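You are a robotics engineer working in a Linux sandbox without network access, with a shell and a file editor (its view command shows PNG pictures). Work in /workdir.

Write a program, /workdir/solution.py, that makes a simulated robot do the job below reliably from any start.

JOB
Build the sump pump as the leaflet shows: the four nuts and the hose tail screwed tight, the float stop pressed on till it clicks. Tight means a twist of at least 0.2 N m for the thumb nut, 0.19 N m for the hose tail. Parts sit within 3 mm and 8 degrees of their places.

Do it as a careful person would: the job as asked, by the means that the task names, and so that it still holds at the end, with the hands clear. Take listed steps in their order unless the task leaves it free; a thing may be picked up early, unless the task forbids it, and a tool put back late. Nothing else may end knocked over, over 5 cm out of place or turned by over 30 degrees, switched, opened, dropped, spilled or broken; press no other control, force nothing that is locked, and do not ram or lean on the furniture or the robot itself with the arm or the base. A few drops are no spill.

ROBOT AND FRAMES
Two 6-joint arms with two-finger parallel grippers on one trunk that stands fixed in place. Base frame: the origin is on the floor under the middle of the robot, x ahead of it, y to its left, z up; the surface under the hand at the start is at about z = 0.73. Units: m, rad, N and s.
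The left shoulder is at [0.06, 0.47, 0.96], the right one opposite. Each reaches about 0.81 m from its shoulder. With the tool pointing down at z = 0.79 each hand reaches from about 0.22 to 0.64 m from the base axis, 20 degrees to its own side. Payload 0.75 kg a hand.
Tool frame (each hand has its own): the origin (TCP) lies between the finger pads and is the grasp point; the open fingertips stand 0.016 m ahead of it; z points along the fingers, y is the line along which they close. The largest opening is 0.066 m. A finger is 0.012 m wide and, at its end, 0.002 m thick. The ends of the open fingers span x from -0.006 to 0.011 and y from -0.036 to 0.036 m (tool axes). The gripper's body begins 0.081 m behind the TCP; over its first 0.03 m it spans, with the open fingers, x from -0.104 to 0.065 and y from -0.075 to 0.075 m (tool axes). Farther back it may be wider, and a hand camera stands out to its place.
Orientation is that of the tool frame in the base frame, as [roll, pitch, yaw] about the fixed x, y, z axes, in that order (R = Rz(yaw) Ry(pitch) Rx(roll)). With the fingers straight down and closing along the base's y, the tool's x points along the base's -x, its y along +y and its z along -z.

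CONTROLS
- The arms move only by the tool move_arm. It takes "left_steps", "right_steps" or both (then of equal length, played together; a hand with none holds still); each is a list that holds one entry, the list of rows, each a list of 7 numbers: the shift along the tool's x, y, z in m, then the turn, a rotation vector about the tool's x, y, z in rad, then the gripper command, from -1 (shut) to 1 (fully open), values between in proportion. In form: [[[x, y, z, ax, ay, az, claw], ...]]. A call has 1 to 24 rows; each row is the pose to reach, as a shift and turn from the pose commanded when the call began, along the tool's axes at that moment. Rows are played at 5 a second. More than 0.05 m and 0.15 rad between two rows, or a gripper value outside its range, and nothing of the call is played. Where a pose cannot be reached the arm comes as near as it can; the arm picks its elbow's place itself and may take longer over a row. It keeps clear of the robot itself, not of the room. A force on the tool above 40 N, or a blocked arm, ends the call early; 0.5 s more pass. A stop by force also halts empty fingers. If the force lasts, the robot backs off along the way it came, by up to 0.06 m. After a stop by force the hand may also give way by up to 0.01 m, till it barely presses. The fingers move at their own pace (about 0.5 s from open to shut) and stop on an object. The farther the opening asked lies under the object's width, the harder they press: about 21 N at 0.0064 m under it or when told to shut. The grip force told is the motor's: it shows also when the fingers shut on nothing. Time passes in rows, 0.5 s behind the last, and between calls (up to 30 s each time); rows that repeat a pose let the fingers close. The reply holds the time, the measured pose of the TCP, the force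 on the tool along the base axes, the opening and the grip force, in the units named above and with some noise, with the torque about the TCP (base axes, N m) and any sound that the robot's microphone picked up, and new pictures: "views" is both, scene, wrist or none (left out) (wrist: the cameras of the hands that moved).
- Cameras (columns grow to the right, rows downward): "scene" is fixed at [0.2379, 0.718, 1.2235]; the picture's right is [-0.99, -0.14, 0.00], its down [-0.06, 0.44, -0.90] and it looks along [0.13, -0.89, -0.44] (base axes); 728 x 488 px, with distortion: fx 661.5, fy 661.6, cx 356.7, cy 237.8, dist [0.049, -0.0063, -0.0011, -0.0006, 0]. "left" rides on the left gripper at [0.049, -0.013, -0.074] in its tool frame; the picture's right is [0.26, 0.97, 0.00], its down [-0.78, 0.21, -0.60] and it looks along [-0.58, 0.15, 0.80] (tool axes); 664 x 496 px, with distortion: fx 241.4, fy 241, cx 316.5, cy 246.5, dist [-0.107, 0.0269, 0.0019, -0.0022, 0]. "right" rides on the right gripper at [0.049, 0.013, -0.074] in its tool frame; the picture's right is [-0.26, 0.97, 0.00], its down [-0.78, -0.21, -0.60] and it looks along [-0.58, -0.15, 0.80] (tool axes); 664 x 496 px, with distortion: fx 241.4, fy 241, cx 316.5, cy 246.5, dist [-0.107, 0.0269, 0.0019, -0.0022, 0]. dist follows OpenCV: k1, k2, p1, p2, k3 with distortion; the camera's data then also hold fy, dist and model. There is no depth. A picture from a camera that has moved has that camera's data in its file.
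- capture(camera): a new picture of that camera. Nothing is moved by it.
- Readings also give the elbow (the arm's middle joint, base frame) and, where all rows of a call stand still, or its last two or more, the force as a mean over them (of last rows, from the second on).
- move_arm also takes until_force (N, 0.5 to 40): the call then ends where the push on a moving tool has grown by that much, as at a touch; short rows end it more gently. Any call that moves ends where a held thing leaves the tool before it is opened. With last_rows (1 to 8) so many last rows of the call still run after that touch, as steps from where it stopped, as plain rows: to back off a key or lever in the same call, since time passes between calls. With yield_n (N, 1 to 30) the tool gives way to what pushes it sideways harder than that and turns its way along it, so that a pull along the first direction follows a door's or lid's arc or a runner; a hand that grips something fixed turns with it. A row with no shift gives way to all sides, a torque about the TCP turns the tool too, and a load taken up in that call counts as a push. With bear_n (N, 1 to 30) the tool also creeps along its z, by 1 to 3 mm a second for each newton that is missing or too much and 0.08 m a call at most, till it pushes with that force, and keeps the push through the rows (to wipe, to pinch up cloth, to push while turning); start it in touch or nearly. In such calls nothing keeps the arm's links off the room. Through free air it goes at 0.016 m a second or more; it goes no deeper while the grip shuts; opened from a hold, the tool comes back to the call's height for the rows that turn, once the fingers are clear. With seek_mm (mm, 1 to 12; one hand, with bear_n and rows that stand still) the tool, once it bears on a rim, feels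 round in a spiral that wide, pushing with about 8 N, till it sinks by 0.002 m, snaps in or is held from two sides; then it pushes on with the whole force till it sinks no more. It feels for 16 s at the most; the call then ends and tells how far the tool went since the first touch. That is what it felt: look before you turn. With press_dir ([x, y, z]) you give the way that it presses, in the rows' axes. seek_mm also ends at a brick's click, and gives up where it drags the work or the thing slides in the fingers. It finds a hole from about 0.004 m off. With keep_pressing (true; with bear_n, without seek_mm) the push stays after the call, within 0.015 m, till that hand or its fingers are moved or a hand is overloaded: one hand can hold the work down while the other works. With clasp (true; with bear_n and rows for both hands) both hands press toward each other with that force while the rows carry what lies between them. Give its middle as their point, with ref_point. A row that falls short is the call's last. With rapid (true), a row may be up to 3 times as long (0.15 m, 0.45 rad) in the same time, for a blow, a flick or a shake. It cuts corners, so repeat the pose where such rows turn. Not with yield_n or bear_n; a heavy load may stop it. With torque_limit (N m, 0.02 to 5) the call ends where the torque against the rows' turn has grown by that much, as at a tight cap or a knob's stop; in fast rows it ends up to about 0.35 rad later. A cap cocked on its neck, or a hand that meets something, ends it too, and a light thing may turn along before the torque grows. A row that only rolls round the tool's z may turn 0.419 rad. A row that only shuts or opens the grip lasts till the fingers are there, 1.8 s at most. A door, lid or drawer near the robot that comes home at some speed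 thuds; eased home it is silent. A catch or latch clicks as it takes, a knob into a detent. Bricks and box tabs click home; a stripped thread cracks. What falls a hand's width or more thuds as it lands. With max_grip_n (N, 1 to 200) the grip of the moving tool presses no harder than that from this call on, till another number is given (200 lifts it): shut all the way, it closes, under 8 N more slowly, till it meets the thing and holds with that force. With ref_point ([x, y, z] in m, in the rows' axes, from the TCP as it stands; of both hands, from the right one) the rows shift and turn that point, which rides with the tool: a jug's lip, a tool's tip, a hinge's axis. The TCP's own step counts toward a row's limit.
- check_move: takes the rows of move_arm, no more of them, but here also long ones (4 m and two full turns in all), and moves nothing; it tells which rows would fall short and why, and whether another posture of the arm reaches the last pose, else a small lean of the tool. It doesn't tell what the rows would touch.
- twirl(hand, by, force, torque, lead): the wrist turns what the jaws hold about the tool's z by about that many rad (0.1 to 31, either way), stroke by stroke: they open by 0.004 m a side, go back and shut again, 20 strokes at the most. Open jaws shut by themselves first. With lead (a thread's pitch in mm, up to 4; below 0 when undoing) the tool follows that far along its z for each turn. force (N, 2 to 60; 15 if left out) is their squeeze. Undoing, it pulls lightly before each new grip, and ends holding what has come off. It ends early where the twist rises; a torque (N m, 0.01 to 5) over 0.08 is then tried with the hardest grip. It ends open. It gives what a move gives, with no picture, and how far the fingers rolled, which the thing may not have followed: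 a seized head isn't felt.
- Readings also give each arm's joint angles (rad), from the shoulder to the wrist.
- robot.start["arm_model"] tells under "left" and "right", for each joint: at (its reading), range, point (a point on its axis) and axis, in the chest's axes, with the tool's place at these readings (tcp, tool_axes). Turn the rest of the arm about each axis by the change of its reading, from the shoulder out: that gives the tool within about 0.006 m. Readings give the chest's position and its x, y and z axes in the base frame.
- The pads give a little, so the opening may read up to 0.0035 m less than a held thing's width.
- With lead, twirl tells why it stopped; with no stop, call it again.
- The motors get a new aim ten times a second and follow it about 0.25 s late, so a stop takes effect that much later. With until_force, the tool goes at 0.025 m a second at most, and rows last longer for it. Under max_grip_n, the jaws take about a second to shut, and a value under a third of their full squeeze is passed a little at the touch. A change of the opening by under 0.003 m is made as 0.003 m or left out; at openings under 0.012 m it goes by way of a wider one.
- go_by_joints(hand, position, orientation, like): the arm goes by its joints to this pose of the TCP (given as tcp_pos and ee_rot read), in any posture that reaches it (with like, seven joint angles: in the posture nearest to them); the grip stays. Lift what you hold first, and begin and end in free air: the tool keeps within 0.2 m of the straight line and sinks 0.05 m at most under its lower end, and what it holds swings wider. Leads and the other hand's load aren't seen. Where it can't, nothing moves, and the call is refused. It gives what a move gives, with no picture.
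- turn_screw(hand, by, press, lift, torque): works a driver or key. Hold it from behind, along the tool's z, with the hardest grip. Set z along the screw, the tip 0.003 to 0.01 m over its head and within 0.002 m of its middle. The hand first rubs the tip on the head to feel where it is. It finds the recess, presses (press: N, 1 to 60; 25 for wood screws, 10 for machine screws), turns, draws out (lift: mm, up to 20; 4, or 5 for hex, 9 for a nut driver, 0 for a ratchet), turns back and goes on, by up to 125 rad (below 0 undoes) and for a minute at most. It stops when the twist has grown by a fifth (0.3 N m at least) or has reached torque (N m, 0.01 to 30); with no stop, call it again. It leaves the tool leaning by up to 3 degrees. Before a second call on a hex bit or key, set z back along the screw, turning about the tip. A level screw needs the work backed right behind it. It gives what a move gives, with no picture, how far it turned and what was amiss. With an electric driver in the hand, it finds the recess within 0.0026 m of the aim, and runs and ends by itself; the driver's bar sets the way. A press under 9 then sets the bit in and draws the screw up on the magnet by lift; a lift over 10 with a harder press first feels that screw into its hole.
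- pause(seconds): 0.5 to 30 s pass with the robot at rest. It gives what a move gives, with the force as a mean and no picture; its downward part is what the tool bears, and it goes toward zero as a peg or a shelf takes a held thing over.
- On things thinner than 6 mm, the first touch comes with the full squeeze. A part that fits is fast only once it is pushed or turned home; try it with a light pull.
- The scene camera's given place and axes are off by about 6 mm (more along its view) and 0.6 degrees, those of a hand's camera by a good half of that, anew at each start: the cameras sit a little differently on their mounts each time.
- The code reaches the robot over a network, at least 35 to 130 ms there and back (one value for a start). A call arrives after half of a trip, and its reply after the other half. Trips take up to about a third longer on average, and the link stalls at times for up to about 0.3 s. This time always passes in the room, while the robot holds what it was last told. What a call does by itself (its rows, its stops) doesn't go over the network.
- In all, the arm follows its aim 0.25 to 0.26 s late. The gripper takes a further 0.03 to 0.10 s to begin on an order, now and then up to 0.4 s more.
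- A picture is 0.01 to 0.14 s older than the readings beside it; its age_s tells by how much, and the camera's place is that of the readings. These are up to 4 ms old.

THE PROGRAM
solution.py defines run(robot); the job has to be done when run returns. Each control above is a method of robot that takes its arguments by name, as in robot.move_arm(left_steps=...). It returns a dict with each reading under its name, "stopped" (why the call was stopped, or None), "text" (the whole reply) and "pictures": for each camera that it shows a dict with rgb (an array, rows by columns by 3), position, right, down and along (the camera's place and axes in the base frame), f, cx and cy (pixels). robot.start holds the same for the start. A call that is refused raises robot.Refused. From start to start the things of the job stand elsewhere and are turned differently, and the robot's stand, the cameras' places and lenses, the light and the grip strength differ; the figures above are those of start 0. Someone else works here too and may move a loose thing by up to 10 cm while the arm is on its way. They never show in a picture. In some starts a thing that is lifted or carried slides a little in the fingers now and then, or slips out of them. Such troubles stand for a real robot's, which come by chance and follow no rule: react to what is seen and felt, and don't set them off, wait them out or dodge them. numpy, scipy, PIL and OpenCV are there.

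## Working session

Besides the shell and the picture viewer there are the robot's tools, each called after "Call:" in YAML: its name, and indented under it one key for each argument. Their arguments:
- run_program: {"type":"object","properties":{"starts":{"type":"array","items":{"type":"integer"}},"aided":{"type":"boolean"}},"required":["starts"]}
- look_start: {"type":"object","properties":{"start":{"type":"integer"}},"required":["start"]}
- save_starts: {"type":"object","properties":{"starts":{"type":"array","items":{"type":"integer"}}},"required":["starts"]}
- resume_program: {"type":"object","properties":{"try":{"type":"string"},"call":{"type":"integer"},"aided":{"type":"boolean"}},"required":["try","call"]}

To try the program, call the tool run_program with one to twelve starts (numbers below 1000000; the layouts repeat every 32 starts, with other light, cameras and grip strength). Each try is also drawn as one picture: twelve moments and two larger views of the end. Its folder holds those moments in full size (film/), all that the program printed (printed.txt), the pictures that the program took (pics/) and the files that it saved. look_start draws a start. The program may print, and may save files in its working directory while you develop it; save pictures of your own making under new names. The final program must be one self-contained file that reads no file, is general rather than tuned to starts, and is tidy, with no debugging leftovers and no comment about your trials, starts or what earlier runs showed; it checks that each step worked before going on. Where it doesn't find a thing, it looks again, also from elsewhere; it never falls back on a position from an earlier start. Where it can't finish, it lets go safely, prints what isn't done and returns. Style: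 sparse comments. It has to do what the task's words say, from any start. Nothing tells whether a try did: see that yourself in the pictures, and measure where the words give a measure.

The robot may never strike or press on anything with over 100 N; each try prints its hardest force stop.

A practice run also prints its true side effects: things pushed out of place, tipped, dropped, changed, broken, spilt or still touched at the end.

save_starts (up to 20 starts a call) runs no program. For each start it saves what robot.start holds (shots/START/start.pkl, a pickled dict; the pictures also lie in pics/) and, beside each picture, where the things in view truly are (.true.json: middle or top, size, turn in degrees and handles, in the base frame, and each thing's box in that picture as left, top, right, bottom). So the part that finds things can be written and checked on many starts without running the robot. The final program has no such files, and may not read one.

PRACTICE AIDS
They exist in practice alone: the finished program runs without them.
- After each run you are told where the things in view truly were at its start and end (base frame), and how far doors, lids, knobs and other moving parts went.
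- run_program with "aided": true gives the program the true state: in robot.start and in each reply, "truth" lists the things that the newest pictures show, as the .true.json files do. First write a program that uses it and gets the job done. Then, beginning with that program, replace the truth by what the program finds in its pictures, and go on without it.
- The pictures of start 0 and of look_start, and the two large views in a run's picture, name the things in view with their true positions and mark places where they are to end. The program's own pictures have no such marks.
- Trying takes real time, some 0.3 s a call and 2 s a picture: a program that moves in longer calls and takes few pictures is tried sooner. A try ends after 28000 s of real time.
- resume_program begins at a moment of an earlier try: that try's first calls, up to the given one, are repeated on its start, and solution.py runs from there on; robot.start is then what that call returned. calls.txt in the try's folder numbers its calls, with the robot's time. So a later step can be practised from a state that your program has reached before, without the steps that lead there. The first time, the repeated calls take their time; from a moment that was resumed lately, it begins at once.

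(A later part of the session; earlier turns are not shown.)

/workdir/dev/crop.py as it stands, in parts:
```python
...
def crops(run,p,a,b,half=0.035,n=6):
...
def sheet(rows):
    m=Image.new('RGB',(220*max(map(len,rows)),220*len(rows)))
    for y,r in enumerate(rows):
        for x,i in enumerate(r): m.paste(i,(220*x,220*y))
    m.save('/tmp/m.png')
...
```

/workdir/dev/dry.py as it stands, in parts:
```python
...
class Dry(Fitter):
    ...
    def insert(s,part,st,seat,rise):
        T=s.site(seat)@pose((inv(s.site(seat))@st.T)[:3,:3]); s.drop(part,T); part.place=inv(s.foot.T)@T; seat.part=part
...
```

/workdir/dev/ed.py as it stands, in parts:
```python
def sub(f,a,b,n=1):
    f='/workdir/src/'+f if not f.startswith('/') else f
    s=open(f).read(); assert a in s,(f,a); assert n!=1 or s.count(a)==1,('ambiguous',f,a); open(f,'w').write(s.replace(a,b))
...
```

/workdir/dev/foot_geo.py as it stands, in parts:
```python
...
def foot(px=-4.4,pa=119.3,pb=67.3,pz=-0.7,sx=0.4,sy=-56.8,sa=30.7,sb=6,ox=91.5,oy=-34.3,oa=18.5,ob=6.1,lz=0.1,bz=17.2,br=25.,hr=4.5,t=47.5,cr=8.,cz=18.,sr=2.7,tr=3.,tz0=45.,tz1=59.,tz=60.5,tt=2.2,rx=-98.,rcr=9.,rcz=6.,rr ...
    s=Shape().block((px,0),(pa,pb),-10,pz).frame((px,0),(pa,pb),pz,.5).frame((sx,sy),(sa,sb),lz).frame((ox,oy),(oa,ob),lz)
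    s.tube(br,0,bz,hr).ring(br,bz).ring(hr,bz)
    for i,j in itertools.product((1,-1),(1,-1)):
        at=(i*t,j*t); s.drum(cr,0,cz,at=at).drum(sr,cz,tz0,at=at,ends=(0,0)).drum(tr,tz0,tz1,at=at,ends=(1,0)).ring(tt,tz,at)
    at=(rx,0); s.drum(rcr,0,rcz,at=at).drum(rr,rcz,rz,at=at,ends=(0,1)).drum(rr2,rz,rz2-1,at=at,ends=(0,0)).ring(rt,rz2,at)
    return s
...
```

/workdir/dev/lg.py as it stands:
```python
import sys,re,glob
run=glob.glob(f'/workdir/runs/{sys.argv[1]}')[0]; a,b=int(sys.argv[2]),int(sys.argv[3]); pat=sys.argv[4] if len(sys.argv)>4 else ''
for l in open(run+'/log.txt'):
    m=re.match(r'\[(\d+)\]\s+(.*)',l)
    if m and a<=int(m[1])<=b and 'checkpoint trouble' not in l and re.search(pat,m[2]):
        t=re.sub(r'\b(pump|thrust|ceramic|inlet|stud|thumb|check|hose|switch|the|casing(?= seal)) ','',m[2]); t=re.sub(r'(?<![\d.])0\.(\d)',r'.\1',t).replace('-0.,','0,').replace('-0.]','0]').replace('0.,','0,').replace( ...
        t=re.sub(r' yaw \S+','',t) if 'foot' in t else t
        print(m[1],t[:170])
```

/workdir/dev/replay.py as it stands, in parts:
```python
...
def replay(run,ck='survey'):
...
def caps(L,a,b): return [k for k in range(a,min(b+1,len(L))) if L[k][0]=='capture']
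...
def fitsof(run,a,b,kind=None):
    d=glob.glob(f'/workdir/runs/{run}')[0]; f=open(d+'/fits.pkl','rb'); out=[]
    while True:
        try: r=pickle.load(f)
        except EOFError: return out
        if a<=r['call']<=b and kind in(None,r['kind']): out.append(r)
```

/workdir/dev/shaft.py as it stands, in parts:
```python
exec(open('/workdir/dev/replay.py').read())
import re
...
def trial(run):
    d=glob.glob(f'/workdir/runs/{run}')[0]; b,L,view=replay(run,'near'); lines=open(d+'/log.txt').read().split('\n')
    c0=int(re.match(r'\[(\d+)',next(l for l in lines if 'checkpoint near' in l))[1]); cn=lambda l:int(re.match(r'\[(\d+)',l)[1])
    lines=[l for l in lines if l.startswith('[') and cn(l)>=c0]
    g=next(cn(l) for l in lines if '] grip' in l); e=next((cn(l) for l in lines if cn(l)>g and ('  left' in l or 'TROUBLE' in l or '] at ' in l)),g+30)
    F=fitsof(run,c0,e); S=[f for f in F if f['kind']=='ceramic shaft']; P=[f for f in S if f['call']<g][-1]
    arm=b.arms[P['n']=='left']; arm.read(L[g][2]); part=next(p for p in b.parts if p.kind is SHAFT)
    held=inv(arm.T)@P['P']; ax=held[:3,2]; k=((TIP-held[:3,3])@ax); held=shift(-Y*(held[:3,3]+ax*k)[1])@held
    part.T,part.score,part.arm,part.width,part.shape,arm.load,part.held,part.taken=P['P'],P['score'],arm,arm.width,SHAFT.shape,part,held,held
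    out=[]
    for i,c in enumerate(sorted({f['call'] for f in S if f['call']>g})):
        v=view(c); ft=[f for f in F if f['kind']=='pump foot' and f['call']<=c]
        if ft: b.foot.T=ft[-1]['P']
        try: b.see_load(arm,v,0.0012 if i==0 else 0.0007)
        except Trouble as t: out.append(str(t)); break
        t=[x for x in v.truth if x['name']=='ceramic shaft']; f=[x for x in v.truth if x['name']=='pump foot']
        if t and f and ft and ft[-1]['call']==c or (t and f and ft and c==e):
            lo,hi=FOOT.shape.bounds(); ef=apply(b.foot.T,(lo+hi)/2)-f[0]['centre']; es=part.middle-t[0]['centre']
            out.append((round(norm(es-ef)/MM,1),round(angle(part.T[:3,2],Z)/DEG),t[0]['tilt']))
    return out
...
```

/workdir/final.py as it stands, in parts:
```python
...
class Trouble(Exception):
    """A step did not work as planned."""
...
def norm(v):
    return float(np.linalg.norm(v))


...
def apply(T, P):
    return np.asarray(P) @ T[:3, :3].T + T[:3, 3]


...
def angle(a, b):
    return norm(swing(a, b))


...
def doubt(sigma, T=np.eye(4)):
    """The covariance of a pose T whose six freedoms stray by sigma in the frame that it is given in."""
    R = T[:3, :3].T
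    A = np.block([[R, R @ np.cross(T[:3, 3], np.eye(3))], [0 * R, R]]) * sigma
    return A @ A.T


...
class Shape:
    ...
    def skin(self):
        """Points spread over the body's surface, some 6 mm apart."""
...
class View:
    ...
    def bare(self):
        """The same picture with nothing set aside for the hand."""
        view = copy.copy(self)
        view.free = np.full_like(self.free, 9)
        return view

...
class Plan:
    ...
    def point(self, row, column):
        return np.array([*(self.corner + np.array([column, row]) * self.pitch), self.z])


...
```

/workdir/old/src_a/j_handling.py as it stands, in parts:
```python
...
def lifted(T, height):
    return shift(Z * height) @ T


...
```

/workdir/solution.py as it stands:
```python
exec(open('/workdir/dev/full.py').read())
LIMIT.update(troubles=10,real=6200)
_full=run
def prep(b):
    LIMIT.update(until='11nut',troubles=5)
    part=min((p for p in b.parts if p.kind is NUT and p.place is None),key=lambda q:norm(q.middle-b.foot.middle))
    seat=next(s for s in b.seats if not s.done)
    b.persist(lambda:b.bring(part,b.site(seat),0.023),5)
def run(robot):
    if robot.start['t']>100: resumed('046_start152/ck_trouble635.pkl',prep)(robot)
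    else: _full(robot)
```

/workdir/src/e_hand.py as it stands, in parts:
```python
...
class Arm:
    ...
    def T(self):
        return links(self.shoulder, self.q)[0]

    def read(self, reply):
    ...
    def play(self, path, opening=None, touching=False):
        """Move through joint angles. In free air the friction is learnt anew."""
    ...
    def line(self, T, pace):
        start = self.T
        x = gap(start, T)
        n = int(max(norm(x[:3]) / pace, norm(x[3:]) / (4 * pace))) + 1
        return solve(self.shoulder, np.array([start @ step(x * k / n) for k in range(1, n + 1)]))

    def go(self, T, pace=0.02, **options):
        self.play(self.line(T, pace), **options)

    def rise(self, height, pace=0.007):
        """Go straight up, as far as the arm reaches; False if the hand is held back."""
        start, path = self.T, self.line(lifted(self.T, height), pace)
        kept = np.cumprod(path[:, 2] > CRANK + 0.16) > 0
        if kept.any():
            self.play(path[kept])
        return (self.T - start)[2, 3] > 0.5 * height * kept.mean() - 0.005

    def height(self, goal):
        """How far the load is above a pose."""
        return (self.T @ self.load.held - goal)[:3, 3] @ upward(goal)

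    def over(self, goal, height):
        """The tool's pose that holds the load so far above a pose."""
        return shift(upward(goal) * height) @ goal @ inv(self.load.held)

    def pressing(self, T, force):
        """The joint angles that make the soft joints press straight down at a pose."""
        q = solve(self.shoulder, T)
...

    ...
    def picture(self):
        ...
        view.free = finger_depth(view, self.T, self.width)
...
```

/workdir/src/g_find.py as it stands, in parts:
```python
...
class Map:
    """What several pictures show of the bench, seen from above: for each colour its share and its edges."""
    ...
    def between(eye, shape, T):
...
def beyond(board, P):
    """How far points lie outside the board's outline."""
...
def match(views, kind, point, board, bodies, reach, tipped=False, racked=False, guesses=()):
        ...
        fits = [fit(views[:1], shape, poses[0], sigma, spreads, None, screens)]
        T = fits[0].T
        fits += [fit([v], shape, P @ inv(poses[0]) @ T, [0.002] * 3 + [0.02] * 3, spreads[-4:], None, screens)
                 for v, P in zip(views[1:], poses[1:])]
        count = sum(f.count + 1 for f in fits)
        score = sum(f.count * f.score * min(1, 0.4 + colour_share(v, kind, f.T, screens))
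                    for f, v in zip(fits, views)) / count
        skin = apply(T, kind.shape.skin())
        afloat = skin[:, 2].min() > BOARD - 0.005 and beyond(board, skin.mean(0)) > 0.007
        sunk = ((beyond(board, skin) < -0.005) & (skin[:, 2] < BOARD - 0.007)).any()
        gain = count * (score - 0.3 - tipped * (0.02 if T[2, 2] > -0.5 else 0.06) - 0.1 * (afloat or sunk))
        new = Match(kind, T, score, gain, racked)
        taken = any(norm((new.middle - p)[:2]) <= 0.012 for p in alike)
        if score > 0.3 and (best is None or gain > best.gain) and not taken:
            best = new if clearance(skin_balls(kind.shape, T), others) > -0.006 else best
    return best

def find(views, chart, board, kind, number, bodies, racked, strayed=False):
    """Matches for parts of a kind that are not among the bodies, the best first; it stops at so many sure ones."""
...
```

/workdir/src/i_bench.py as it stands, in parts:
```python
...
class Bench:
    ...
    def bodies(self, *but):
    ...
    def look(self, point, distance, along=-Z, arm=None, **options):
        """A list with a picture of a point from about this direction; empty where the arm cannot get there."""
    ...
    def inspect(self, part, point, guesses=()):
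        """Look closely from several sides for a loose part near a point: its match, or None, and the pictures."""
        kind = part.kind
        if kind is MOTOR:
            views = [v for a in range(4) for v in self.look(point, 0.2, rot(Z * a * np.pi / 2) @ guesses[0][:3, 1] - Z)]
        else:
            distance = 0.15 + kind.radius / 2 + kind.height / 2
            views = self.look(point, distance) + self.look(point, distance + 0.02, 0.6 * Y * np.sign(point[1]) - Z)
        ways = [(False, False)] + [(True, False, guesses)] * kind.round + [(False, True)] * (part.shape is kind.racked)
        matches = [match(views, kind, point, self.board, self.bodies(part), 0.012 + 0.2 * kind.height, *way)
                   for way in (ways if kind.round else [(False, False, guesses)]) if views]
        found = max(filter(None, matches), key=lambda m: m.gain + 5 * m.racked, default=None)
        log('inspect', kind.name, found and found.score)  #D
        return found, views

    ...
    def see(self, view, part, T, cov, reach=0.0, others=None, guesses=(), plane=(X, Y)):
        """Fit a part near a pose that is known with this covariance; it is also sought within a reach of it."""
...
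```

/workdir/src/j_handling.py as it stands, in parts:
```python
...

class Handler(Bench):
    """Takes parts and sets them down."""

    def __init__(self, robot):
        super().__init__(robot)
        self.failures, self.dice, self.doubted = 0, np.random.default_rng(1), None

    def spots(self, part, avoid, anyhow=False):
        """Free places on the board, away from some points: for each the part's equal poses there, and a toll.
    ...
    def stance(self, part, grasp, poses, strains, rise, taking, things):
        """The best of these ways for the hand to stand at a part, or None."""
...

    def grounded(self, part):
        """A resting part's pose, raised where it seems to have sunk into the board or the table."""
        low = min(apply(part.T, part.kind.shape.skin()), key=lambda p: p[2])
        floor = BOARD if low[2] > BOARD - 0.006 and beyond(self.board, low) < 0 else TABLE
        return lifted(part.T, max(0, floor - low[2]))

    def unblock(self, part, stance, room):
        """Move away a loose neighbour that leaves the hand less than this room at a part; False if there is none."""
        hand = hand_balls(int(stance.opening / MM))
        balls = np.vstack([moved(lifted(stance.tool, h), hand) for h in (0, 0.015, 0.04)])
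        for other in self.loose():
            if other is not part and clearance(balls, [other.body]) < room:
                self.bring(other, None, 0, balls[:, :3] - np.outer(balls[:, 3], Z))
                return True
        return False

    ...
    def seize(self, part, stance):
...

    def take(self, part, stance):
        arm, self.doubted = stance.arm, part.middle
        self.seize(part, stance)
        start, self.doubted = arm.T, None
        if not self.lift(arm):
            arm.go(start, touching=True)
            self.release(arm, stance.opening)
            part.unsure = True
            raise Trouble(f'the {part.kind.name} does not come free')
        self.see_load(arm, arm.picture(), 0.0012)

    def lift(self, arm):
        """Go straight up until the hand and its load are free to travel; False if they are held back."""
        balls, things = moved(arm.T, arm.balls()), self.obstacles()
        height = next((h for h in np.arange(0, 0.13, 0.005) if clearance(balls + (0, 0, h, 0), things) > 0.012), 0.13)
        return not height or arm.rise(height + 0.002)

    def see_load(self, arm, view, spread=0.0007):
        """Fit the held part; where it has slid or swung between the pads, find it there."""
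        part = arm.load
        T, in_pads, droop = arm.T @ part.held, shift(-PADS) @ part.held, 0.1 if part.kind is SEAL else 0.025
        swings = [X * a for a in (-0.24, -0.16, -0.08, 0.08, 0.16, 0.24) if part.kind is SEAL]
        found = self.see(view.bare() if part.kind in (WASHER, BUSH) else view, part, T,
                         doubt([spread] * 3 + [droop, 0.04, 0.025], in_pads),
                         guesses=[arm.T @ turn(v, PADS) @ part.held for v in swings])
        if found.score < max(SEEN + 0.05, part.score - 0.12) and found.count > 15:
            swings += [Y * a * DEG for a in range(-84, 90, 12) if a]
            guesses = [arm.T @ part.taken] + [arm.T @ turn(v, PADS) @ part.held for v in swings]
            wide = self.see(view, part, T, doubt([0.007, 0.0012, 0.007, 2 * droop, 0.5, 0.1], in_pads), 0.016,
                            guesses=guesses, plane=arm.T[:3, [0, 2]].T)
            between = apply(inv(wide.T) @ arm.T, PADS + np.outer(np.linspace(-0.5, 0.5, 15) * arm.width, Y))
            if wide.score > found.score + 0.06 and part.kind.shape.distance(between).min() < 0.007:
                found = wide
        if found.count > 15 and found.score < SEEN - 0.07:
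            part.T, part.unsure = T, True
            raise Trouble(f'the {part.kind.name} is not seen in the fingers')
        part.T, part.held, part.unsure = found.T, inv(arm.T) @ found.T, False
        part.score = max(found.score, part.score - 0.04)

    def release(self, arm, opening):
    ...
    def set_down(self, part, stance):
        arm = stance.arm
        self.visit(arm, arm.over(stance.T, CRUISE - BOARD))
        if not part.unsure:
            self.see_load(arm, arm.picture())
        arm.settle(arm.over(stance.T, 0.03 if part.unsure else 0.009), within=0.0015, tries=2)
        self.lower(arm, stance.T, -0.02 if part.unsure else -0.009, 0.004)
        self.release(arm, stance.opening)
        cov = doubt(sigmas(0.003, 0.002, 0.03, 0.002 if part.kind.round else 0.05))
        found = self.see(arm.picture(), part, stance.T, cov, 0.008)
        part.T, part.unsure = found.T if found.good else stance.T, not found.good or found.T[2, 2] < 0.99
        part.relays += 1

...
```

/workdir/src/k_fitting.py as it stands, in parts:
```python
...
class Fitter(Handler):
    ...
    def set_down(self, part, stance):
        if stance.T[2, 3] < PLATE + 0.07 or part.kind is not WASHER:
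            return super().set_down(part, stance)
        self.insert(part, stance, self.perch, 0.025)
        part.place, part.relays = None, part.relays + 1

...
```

```bash
cd /workdir; cp -r src old/src_047; export OMP_NUM_THREADS=1 OPENBLAS_NUM_THREADS=1; python3 - <<'E'
exec(open('/workdir/dev/ed.py').read())
between('e_hand.py','    def rise(self','    def height(self','''    def rise(self, height, pace=0.007):
        """Go straight up, as far as the arm reaches; False if the hand is held back."""
        start, lag, path = self.T, self.lag.copy(), self.line(lifted(self.T, height), pace)
        kept = np.cumprod(path[:, 2] > CRANK + 0.16) > 0
        if kept.any():
            self.play(path[kept])
        free = (self.T - start)[2, 3] > 0.5 * height * kept.mean() - 0.005
        self.lag = self.lag if free else lag
        return free

    def pull(self, force):
        """Draw the load off a peg with an upward force, as the soft joints may wedge it; False if it stays."""
        start = self.T
        self.play([self.pressing(lifted(start, h), -force) for h in np.linspace(0, 0.012, 7)], touching=True)
        return (self.T - start)[2, 3] > 0.008

''')
between('j_handling.py','    def take(self','    def lift(self','''    def take(self, part, stance):
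        arm, self.doubted = stance.arm, part.middle
        self.seize(part, stance)
        start, self.doubted = arm.T, None
        for force in (3 * perched(part.kind, part.T), 5, 8):
            if (not force or arm.pull(force)) and self.lift(arm):
                return self.see_load(arm, arm.picture(), 0.0012)
            log('STUCK', force, (arm.T - start)[:3, 3] / MM, arm.reply[arm.name + '_wrist_force'])  #D
            arm.go(start, touching=True)
        self.release(arm, stance.opening)
        part.unsure = True
        raise Trouble(f'the {part.kind.name} does not come free')

''')
sub('j_handling.py','''class Handler(Bench):''','''def perched(kind, T):
    """Whether this is a washer on the tip of the float rod."""
    return kind is WASHER and T[2, 3] > PLATE + 0.07


class Handler(Bench):''')
sub('k_fitting.py',"if stance.T[2, 3] < PLATE + 0.07 or part.kind is not WASHER:","if not perched(part.kind, stance.T):")
sub('j_handling.py','''        swings = [X * a for a in (-0.24, -0.16, -0.08, 0.08, 0.16, 0.24) if part.kind is SEAL]
        found = self.see(view.bare() if part.kind in (WASHER, BUSH) else view, part, T,
                         doubt([spread] * 3 + [droop, 0.04, 0.025], in_pads),''','''        swings = [X * a for a in (-0.24, -0.16, -0.08, 0.08, 0.16, 0.24) if part.kind is SEAL]
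        swings += [Y * a for a in (-0.14, -0.07, 0.07, 0.14) if part.kind is SHAFT]
        found = self.see(view.bare() if part.kind in (WASHER, BUSH) else view, part, T,
                         doubt([spread] * 3 + [droop, 0.06 if part.kind is SHAFT else 0.04, 0.025], in_pads),''')
sub('k_fitting.py','''        self.see_load(arm, arm.picture())
        x, threaded''','''        # The shaft's end is hidden now, so a poorer match is no sign that it has slid.
        part.score *= part.kind is not SHAFT
        self.see_load(arm, arm.picture())
        x, threaded''')
between('j_handling.py','    def grounded(self','    def unblock(self','''    def grounded(self, part):
        """A resting part's pose, put on the board or the table where it seems to be in them, or thin and just over."""
        low = min(apply(part.T, part.kind.shape.skin()), key=lambda p: p[2])
        over = low[2] - (BOARD if low[2] > BOARD - 0.006 and beyond(self.board, low) < 0 else TABLE)
        thin = part.kind in (WASHER, SEAL) and part.shape is not part.kind.racked
        return lifted(part.T, -over * (over < 0.007 * thin))

''')
sub('i_bench.py','''            views = self.look(point, distance) + self.look(point, distance + 0.02, 0.6 * Y * np.sign(point[1]) - Z)
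''','''            sides = [0 * X, 0.6 * Y * np.sign(point[1])] + [0.6 * X] * (kind is SHAFT)
            views = [v for side in sides for v in self.look(point, distance + 0.02 * side.any(), side - Z)]
''')
sub('i_bench.py','''        found = max(filter(None, matches), key=lambda m: m.gain + 5 * m.racked, default=None)
''','''        matches = [m for m in matches if m and not (m.racked and norm((m.middle - part.middle)[:2]) > 0.011)]
        found = max(matches, key=lambda m: m.gain + 5 * m.racked, default=None)
''')
sub('g_find.py','''        afloat = skin[:, 2].min()''','''        if kind is SHAFT and T[2, 2] < 0.9 and abs(beyond(board, skin)).max() < 0.014:
            continue  # The board's edge looks like a lying shaft.
        afloat = skin[:, 2].min()''')
E
python3 dev/shaft.py - 044 046 047 | tail -1
cat > /tmp/t.py <<'E'
exec(open('/workdir/dev/replay.py').read())
b,L,view=replay('047_start187','near'); part=next(p for p in b.parts if p.kind is SHAFT); part.lost=True; part.shape=SHAFT.shape
b.foot.T=fitsof('047_start187',109,109,'pump foot')[-1]['P']
C=caps(L,105,140); print(C)
V={c:view(c) for c in C}
for cs in ([c for c in C if 114<=c<=116],[c for c in C if 114<=c<=116 or 120<=c<=131],):
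    pass
for hi in (115,123,127,131,134):
    vs=[V[c] for c in C if 113<c<=hi]
    if not vs: continue
    t=time.time(); M=find(vs,Map(vs),b.board,SHAFT,1,b.bodies(part),False,True)
    print(hi,len(vs),[(round(m.score,2),(m.middle*1e3).round().tolist(),round(angle(m.T[:3,2],Z)/DEG)) for m in M[:4]],time.time()-t)
E
python3 /tmp/t.py
```

```text
mean 1.2666666666666666 n>3 3 tilt 1.7523809523809524 105
[107, 109, 111, 113, 115, 117, 119, 121, 123, 125, 127, 129, 133, 136, 138, 140]
115 1 [(np.float64(0.52), [350.0, 86.0, 786.0], 38), (np.float64(0.47), [474.0, 43.0, 801.0], 0), (np.float64(0.39), [396.0, 110.0, 746.0], 89), (np.float64(0.31), [333.0, 79.0, 791.0], 0)] 3.95560622215271
123 5 [(np.float64(0.41), [473.0, 42.0, 800.0], 0)] 9.211424350738525
127 7 [(np.float64(0.36), [329.0, 294.0, 766.0], 18), (np.float64(0.32), [347.0, 8.0, 778.0], 56)] 8.629711151123047
131 8 [(np.float64(0.36), [329.0, 294.0, 766.0], 18), (np.float64(0.32), [347.0, 8.0, 778.0], 56)] 8.338417291641235
134 9 [(np.float64(0.36), [329.0, 294.0, 766.0], 18), (np.float64(0.32), [347.0, 8.0, 778.0], 56)] 8.763136625289917
```

```bash
cd /workdir; export OMP_NUM_THREADS=1 OPENBLAS_NUM_THREADS=1; python3 dev/crop.py 047_start187 0.353 -0.011 0.756 109 134 047_start187 0.353 -0.011 0.756 350 364; python3 - <<'E'
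import sys; sys.path.insert(0,'/workdir/dev')
from crop import *
sheet([crops('047_start187',(0.353,-0.011,0.756),109,134,0.07),crops('047_start187',(0.353,-0.011,0.756),340,364,0.07)])
E
```

```text
(no output)
```

View /tmp/m.png

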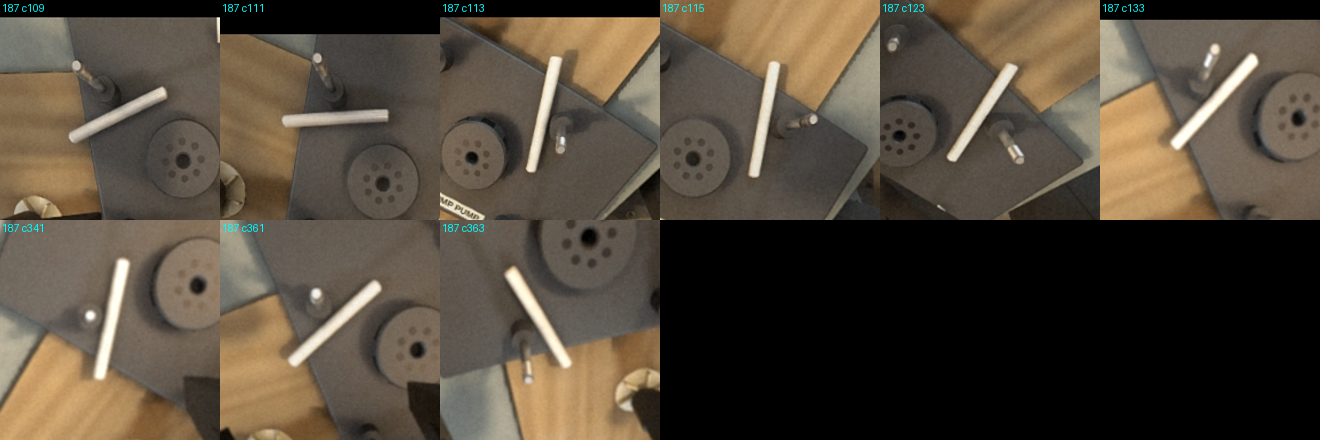

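```bash
cd /workdir; export OMP_NUM_THREADS=1 OPENBLAS_NUM_THREADS=1; python3 dev/lg.py 045_start123 130 400 | grep -v "review\|see foot" | cut -c1-170 | head -60; python3 dev/lg.py 046_start155 125 400 | grep -v "review\|see foot" | cut -c1-170 | head -30
```

```text
132 see bush .59 52 col .94 [1.9,.6,.7] [.1,.1,0.] e -1.8,-1.7,1.2 tilt .2/0
136 see bush .64 75 col .94 [.2,.2,-.3] [.1,1.2,0.] e -1.6,-1.5,.9 tilt 1.4/0
140 at [1.3,.3,.8]
141 grip 15.80 16.80 33.00
143 see bush .64 53 col .98 [.8,-.3,.4] [.1,.8,0] e -1.3,-1.1,.7 tilt 2.4/0
143 PLAN bush .7 direct take - put right .7 at [378.8,33.5,770.9] grasp 6 lean 6 w 16
145 see bush .82 54 col .78 [0,0,.1] [-.3,-1.6,0.] e -1.7,-.5,-.2 tilt 2.6/3
145 see shaft .59 30 col .99 [.1,-.1,0] [-.5,.8,0.] e -1.8,-.0,1.6 tilt 1.0/1
148 see bush .81 54 col .82 [0,0,.1] [-.2,-.1,0] e -1.9,-.0,.4 tilt 1.2/1
148 see shaft .48 23 col .99 [.1,-.1,0] [0,0,0.] e -1.8,.2,1.3 tilt .9/1
151 start [-.5,0,62.8] [0,.2,0]
152 lower 59.80 [1.3,0,63.1] [2.2,2.8,.2]
153 lower 56.80 [-1.6,.6,49.6] [1.4,2.2,.6]
154 lower 53.80 [0,.4,54.1] [-4.0,-4.8,-.6]
155 lower 52.30 [.2,.4,51.2] [.3,1.8,-.1]
156 lower 46.15 [-.4,.3,44.] [.6,.4,.9]
157 lower 41.15 [.3,.2,40.3] [-.4,.1,.5]
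158 lower 36.15 [-.1,.4,33.6] [.7,1.3,.4]
159 lower 31.15 [0,.3,30.1] [.5,1.5,1.3]
160 lower 26.15 [-.1,.2,25.7] [-.4,1.6,1.8]
161 lower 21.15 [-.7,.5,20.] [-1.3,-1.5,.2]
162 lower 16.15 [.2,.3,16.2] [.4,.1,.6]
163 lower 11.15 [.2,.3,10.3] [-.5,.8,1.2]
164 lower 6.15 [-.4,.4,1.8] [1.5,.6,.8]
165 lower 1.15 [-.1,.5,-.1] [.0,-.7,.1]
166 lower -3.85 [.4,.3,-.8] [-1.8,-2.7,8.1]
167 lower -5.00 [.5,.2,-.8] [-.3,-1.8,10.5]
168 see bush .66 31 col .86 [0,-.2,-.1] [.2,.6,0] e -1.5,.4,-.4 tilt 1.0/1
168 see bush .68 32 col .87 [.8,-.2,-1.1] [.7,-.3,-.3] e -1.1,1.1,-1.4 tilt .2/1
168 left -5.38 [.4,.1,-.9] [.2,.4,0]
173 see bush .75 33 col .88 [-.4,.6,-1.] [-.6,-.4,0.] e -2.5,.1,-.1 tilt 1.5/1
173 CHECK bush True [-.4,.6,-1.] [-.6,-.4,0.]
173 checkpoint 02bush call 173 t 277.60 real 578 cpu 49
173 PLAN casing .9 direct take left .1 at [498.,390,743.4] grasp 12 lean 13 w 18 put left .1 at [379.2,35.,771.4] grasp 12 lean 12 w 18
176 see casing .81 458 col .97 [.4,.7,.5] [.2,-.7,-.1] e .5,-5.3,1.8 tilt .7/0 yaw -92/-92.0
178 see casing .79 599 col .97 [.1,0,.3] [0,0,0.] e .5,-5.4,2.1 tilt .7/0 yaw -92/-92.0
179 at [.6,.1,.9]
180 grip 17.00 17.80 33.80
182 see casing .70 551 col .97 [.2,.3,.2] [-.2,-.1,.4] e .8,-4.8,1.7 tilt .3/0 yaw -92/-91.0
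182 PLAN casing .1 direct take - put left .1 at [379.2,35.,771.4] grasp 12 lean 13 w 17
185 see casing .76 552 col .96 [0,.1,-.2] [.1,0,0.] e -2.7,-3.0,.7 tilt 1.3/1 yaw -175/-174.0
189 see casing .77 552 col .97 [0,.1,-.1] [.1,0,0] e -3.0,-3.7,1.1 tilt 1.0/1 yaw -175/-174.0
192 see casing .78 552 col .97 [0,0,-.1] [.1,0,0.] e -2.7,-3.3,1.4 tilt 1.0/1 yaw -175/-174.0
195 start [1.,-.8,46.1] [-.2,-.2,-.1]
196 lower 43.09 [.1,-.1,42.7] [-.2,-.2,-.2]
197 lower 40.09 [.6,-.8,41.2] [-2.9,4.1,.8]
198 lower 37.09 [.5,-.8,36.9] [-1.5,2.1,.1]
199 lower 35.50 [.7,-.7,36.] [-1.3,.6,-.2]
200 lower 31.04 [.5,-.6,31.2] [-1.5,.9,.5]
201 lower 26.04 [.1,.1,27.7] [-.3,.4,-.2]
202 lower 21.04 [-.4,-.1,21.2] [.4,-.9,-.7]
203 lower 16.04 [-.1,.5,16.6] [.1,.7,.4]
204 lower 11.04 [.1,.9,11.6] [.1,.3,-.6]
205 lower 6.04 [-.6,.8,7.9] [.4,1.9,.6]
206 lower 1.04 [-.2,.5,1.2] [1.2,-.8,.5]
207 lower -3.96 [-.3,.7,-.1] [-.5,1.0,5.2]
208 lower -5.00 [-.4,.8,-.2] [-1.3,2.7,5.8]
209 see casing .75 539 col .98 [-.2,-.1,0] [.3,-.2,-.3] e -1.9,-3.4,.7 tilt 1.1/1 yaw -175/-175.0
209 left -4.70 [-.5,.7,-.2] [.4,0,-.4]
214 see casing .83 396 col .98 [-.6,.7,.1] [.4,0,-.1] e -2.9,-3.5,.7 tilt 1.2/1 yaw -175/-175.0
126 inspect shaft .44
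130 inspect shaft .36
130 found shaft .44 [338.7,64.6,791.] .19 True e -122.3,-17.4,7.0 tilt .2/11
130 PLAN shaft .2 direct take left .1 at [338.6,64.6,754.] grasp 0 lean 0 w 8 put left .1 at [380.4,35.2,757.] grasp 0 lean 1 w 8
134 see shaft .68 26 col .99 [4.1,.1,.9] [.7,0,0.] e -118.9,-19.7,7.9 tilt .5/11
136 see shaft .61 32 col .99 [0,.8,.4] [.1,.1,0] e -118.5,-19.1,8.3 tilt .7/11
140 at [.5,.3,1.4]
141 grip 8.00 8.00 32.60
143 see shaft .47 19 col .99 [1.2,1.9,-.5] [1.4,-1.9,0.] e -127.7,-11.9,24.3 tilt 4.6/10
143 see shaft .50 20 col .99 [2.5,1.8,.6] [1.5,-3.5,.1] e -127.5,-12.2,25.3 tilt 4.1/10
143 PLAN shaft .1 direct take - put left .1 at [380.4,35.2,757.] grasp 3 lean 3 w 9
145 see shaft .23 33 col .99 [-1.7,.7,0.] [.6,1.7,0] e -104.0,-46.1,30.6 tilt 4.7/11
145 see shaft .31 47 col .99 [-11.8,2.5,7.1] [2.3,11.3,0.] e -101.6,-43.3,37.1 tilt 13.8/11
145 TROUBLE shaft is not seen in fingers
146 PLAN shaft 16.4 relay take - put left .1 at [377.5,126.4,742.] grasp 3 lean 3 w 11
147 !! left stopped in row 7 (left hand): arm was blocked; commanded pose is now measured one
147 TROUBLE left arm: stopped in row 7 (left hand): arm was blocked; commanded pose is now measured one
148 !! left stopped in row 9 (left hand): arm was blocked; commanded pose is now measured one
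148 TROUBLE left arm: stopped in row 9 (left hand): arm was blocked; commanded pose is now measured one
149 !! left stopped in row 8 (left hand): arm was blocked; commanded pose is now measured one
149 TROUBLE left arm: stopped in row 8 (left hand): arm was blocked; commanded pose is now measured one
150 PLAN shaft 16.6 relay take - put left .3 at [377.5,126.4,742.] grasp 3 lean 3 w 13
158 lower 25.94 [12.6,-11.3,25.9] [-6.4,-12.8,-13.5]
159 lower 21.94 [12.5,-10.8,25.4] [-8.5,-10.4,-6.3]
160 lower 17.94 [12.6,-10.3,25.3] [-8.1,-8.2,.4]
164 see shaft .10 19 col .99 [-.3,-.5,.1] [.6,.3,0.] e -112.4,32.5,-3.9 tilt .7/9
168 inspect shaft .47
174 inspect shaft None
219 inspect shaft .55
219 found shaft .55 [256.7,127.9,733.6] 90.21 True e -232.3,33.9,-49.4 tilt 90.2/9
```

```bash
cd /workdir; export OMP_NUM_THREADS=1 OPENBLAS_NUM_THREADS=1; python3 dev/lg.py 045_start123 225 400 | grep -v "review\|see foot\|lower" | cut -c1-150 | head -40; echo; python3 dev/lg.py 046_start155 54 126 | grep -v "review\|see foot\|lower\|found [^s]" | cut -c1-150 | head -30; cat runs/045_start123/solution.py
```

```text
226 see impeller .79 140 col .85 [-.2,0,0.] [0,.2,0.] e -2.5,-.5,1.9 tilt 1.0/1
226 see shaft .55 14 col .99 [0,-.1,0] [-1.,-4.2,0] e -2.8,-1.0,1.2 tilt 5.2/6
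230 see impeller .81 140 col .79 [.1,0,-.1] [0,-.1,0] e -2.6,-.9,1.7 tilt 1.1/1
230 see shaft .15 7 col .82 [0,-.1,0] [0,0,0.] e -.2,.3,1.4 tilt 1.0/6
233 start [.9,-1.1,56.5] [0,-.1,-.1]
238 wiggle 1.50 [.6,-1.8,51.3] [-2.1,-5.0,1.0]
241 wiggle 3.00 [-1.1,.5,51.1] [-3.0,-4.1,2.1]
244 see impeller .82 140 col .80 [-.1,0,0] [0,.2,0] e -2.5,-.9,1.0 tilt .7/1
244 left 46.40 [.7,1.,50.9] [.3,-.3,-.2]
244 TROUBLE impeller does not go in
246 shot failed Coordinate 'right' is less than 'left'
246 see shaft .00 0 col .00 [0,0,0.] [0,0,0.] e -.3,.3,1.4 tilt 1.0/6
246 CHECK shaft False [0,0,0.] [0,0,0.]
249 see shaft .35 5 col .92 [.3,0,.1] [0,1.2,0.] e 1.0,-.1,1.1 tilt 1.4/6
249 CHECK shaft False [.3,0,.1] [0,1.2,0.]
253 inspect shaft .33
259 inspect shaft .38
263 inspect shaft .54
263 found shaft .54 [384.3,97.9,759.3] 88.55 True e 5.3,62.9,-33.7 tilt 88.5/6
263 TROUBLE shaft fell off
263 PLAN impeller 14.4 relay take - put right .1 at [404.8,-83.7,742.] grasp 13 lean 13 w 24
266 see impeller .83 141 col .67 [0,0,0.] [0,0,0] e -2.8,-2.2,1.2 tilt .7/1
277 see impeller .82 123 col .43 [-.9,.9,1.7] [0,.3,0.] e -3.0,-1.8,1.7 tilt .3/0
277 PLAN shaft 5.1 direct take left 3.0 at [347.5,94.3,760.2] grasp 60 lean 53 w 8 put left .6 at [379.6,33.9,757.] grasp 60 lean 59 w 8
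280 see shaft .79 34 col .99 [-1.2,5.,-1.] [1.2,.6,0.] e 3.8,66.3,-36.1 tilt 91.0/6
283 see shaft .60 65 col .99 [-.5,.7,.5] [1.2,-2.8,0] e 4.1,67.9,-34.6 tilt 88.3/6
286 at [-1.1,-.3,-.4]
287 grip .00 8.00 25.50
291 TROUBLE fingers missed shaft
305 inspect shaft .43
351 inspect shaft .46
356 inspect shaft .47
360 inspect shaft .36
364 inspect shaft .40
364 found shaft .47 [367.6,94.6,759.5] 87.67 True e -11.4,59.6,-33.5 tilt 87.7/6
364 PLAN shaft 5.8 direct take left 2.4 at [330.8,90.6,761.] grasp 75 lean 34 w 8 put left 1.5 at [379.6,33.9,757.] grasp 75 lean 74 w 8
366 see shaft .54 41 col .99 [3.1,3.9,-1.9] [1.,1.8,0] e -13.6,60.1,-38.8 tilt 93.4/6
368 see shaft .45 63 col .99 [.2,.1,.4] [0,-.1,0] e -13.2,60.1,-38.9 tilt 93.3/6
371 at [-.2,-1.1,-1.1]
372 grip 10.30 8.00 33.20

54 label [3.1,-46.5,-69.4,-5.]
54 found seal .78 [590.3,-173.5,756.2] .20 False e -1.7,-.5,2.2 tilt .2/0
54 found screen .72 [597.9,103.5,751.9] .06 False e .9,-3.5,1.9 tilt .1/0
54 found shaft .66 [595.7,35.5,780.6] .33 False e -1.3,-1.5,1.6 tilt .3/0
54 checkpoint survey call 54 t 104.10 real 236 cpu 36
54 checkpoint near call 54 t 104.10 real 236 cpu 36
54 PLAN shaft 1.1 direct take left .0 at [595.8,35.7,743.6] grasp 36 lean 36 w 8 put left .2 at [380.4,35.2,757.] grasp 36 lean 37 w 8
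57 see shaft .72 70 col .99 [2.3,-3.1,.8] [-.4,-.7,0] e -2.0,-4.8,2.3 tilt .6/0
59 see shaft .70 105 col .95 [.2,.5,.3] [0,-.6,0] e -1.8,-4.4,2.6 tilt 1.1/0
60 at [.4,-.4,.3]
61 grip 6.40 8.00 33.40
63 see shaft .25 50 col .93 [.6,-1.7,-.2] [-.5,-.1,-.1] e -8.8,-.1,2.1 tilt 4.2/14
63 see shaft .54 35 col .99 [19.6,.2,2.] [0,-18.8,.1] e -2.6,-4.0,1.8 tilt 14.8/14
63 PLAN shaft .0 direct take - put left .0 at [380.4,35.2,757.] grasp 17 lean 18 w 6
64 !! left stopped in row 12 (left hand): arm was blocked; commanded pose is now measured one
64 TROUBLE left arm: stopped in row 12 (left hand): arm was blocked; commanded pose is now measured one
65 !! left heard: thud
70 inspect shaft None
74 inspect shaft None
80 inspect shaft .44
126 inspect shaft .44
exec(open('/workdir/dev/full.py').read())
LIMIT.update(troubles=10,real=5400)
```

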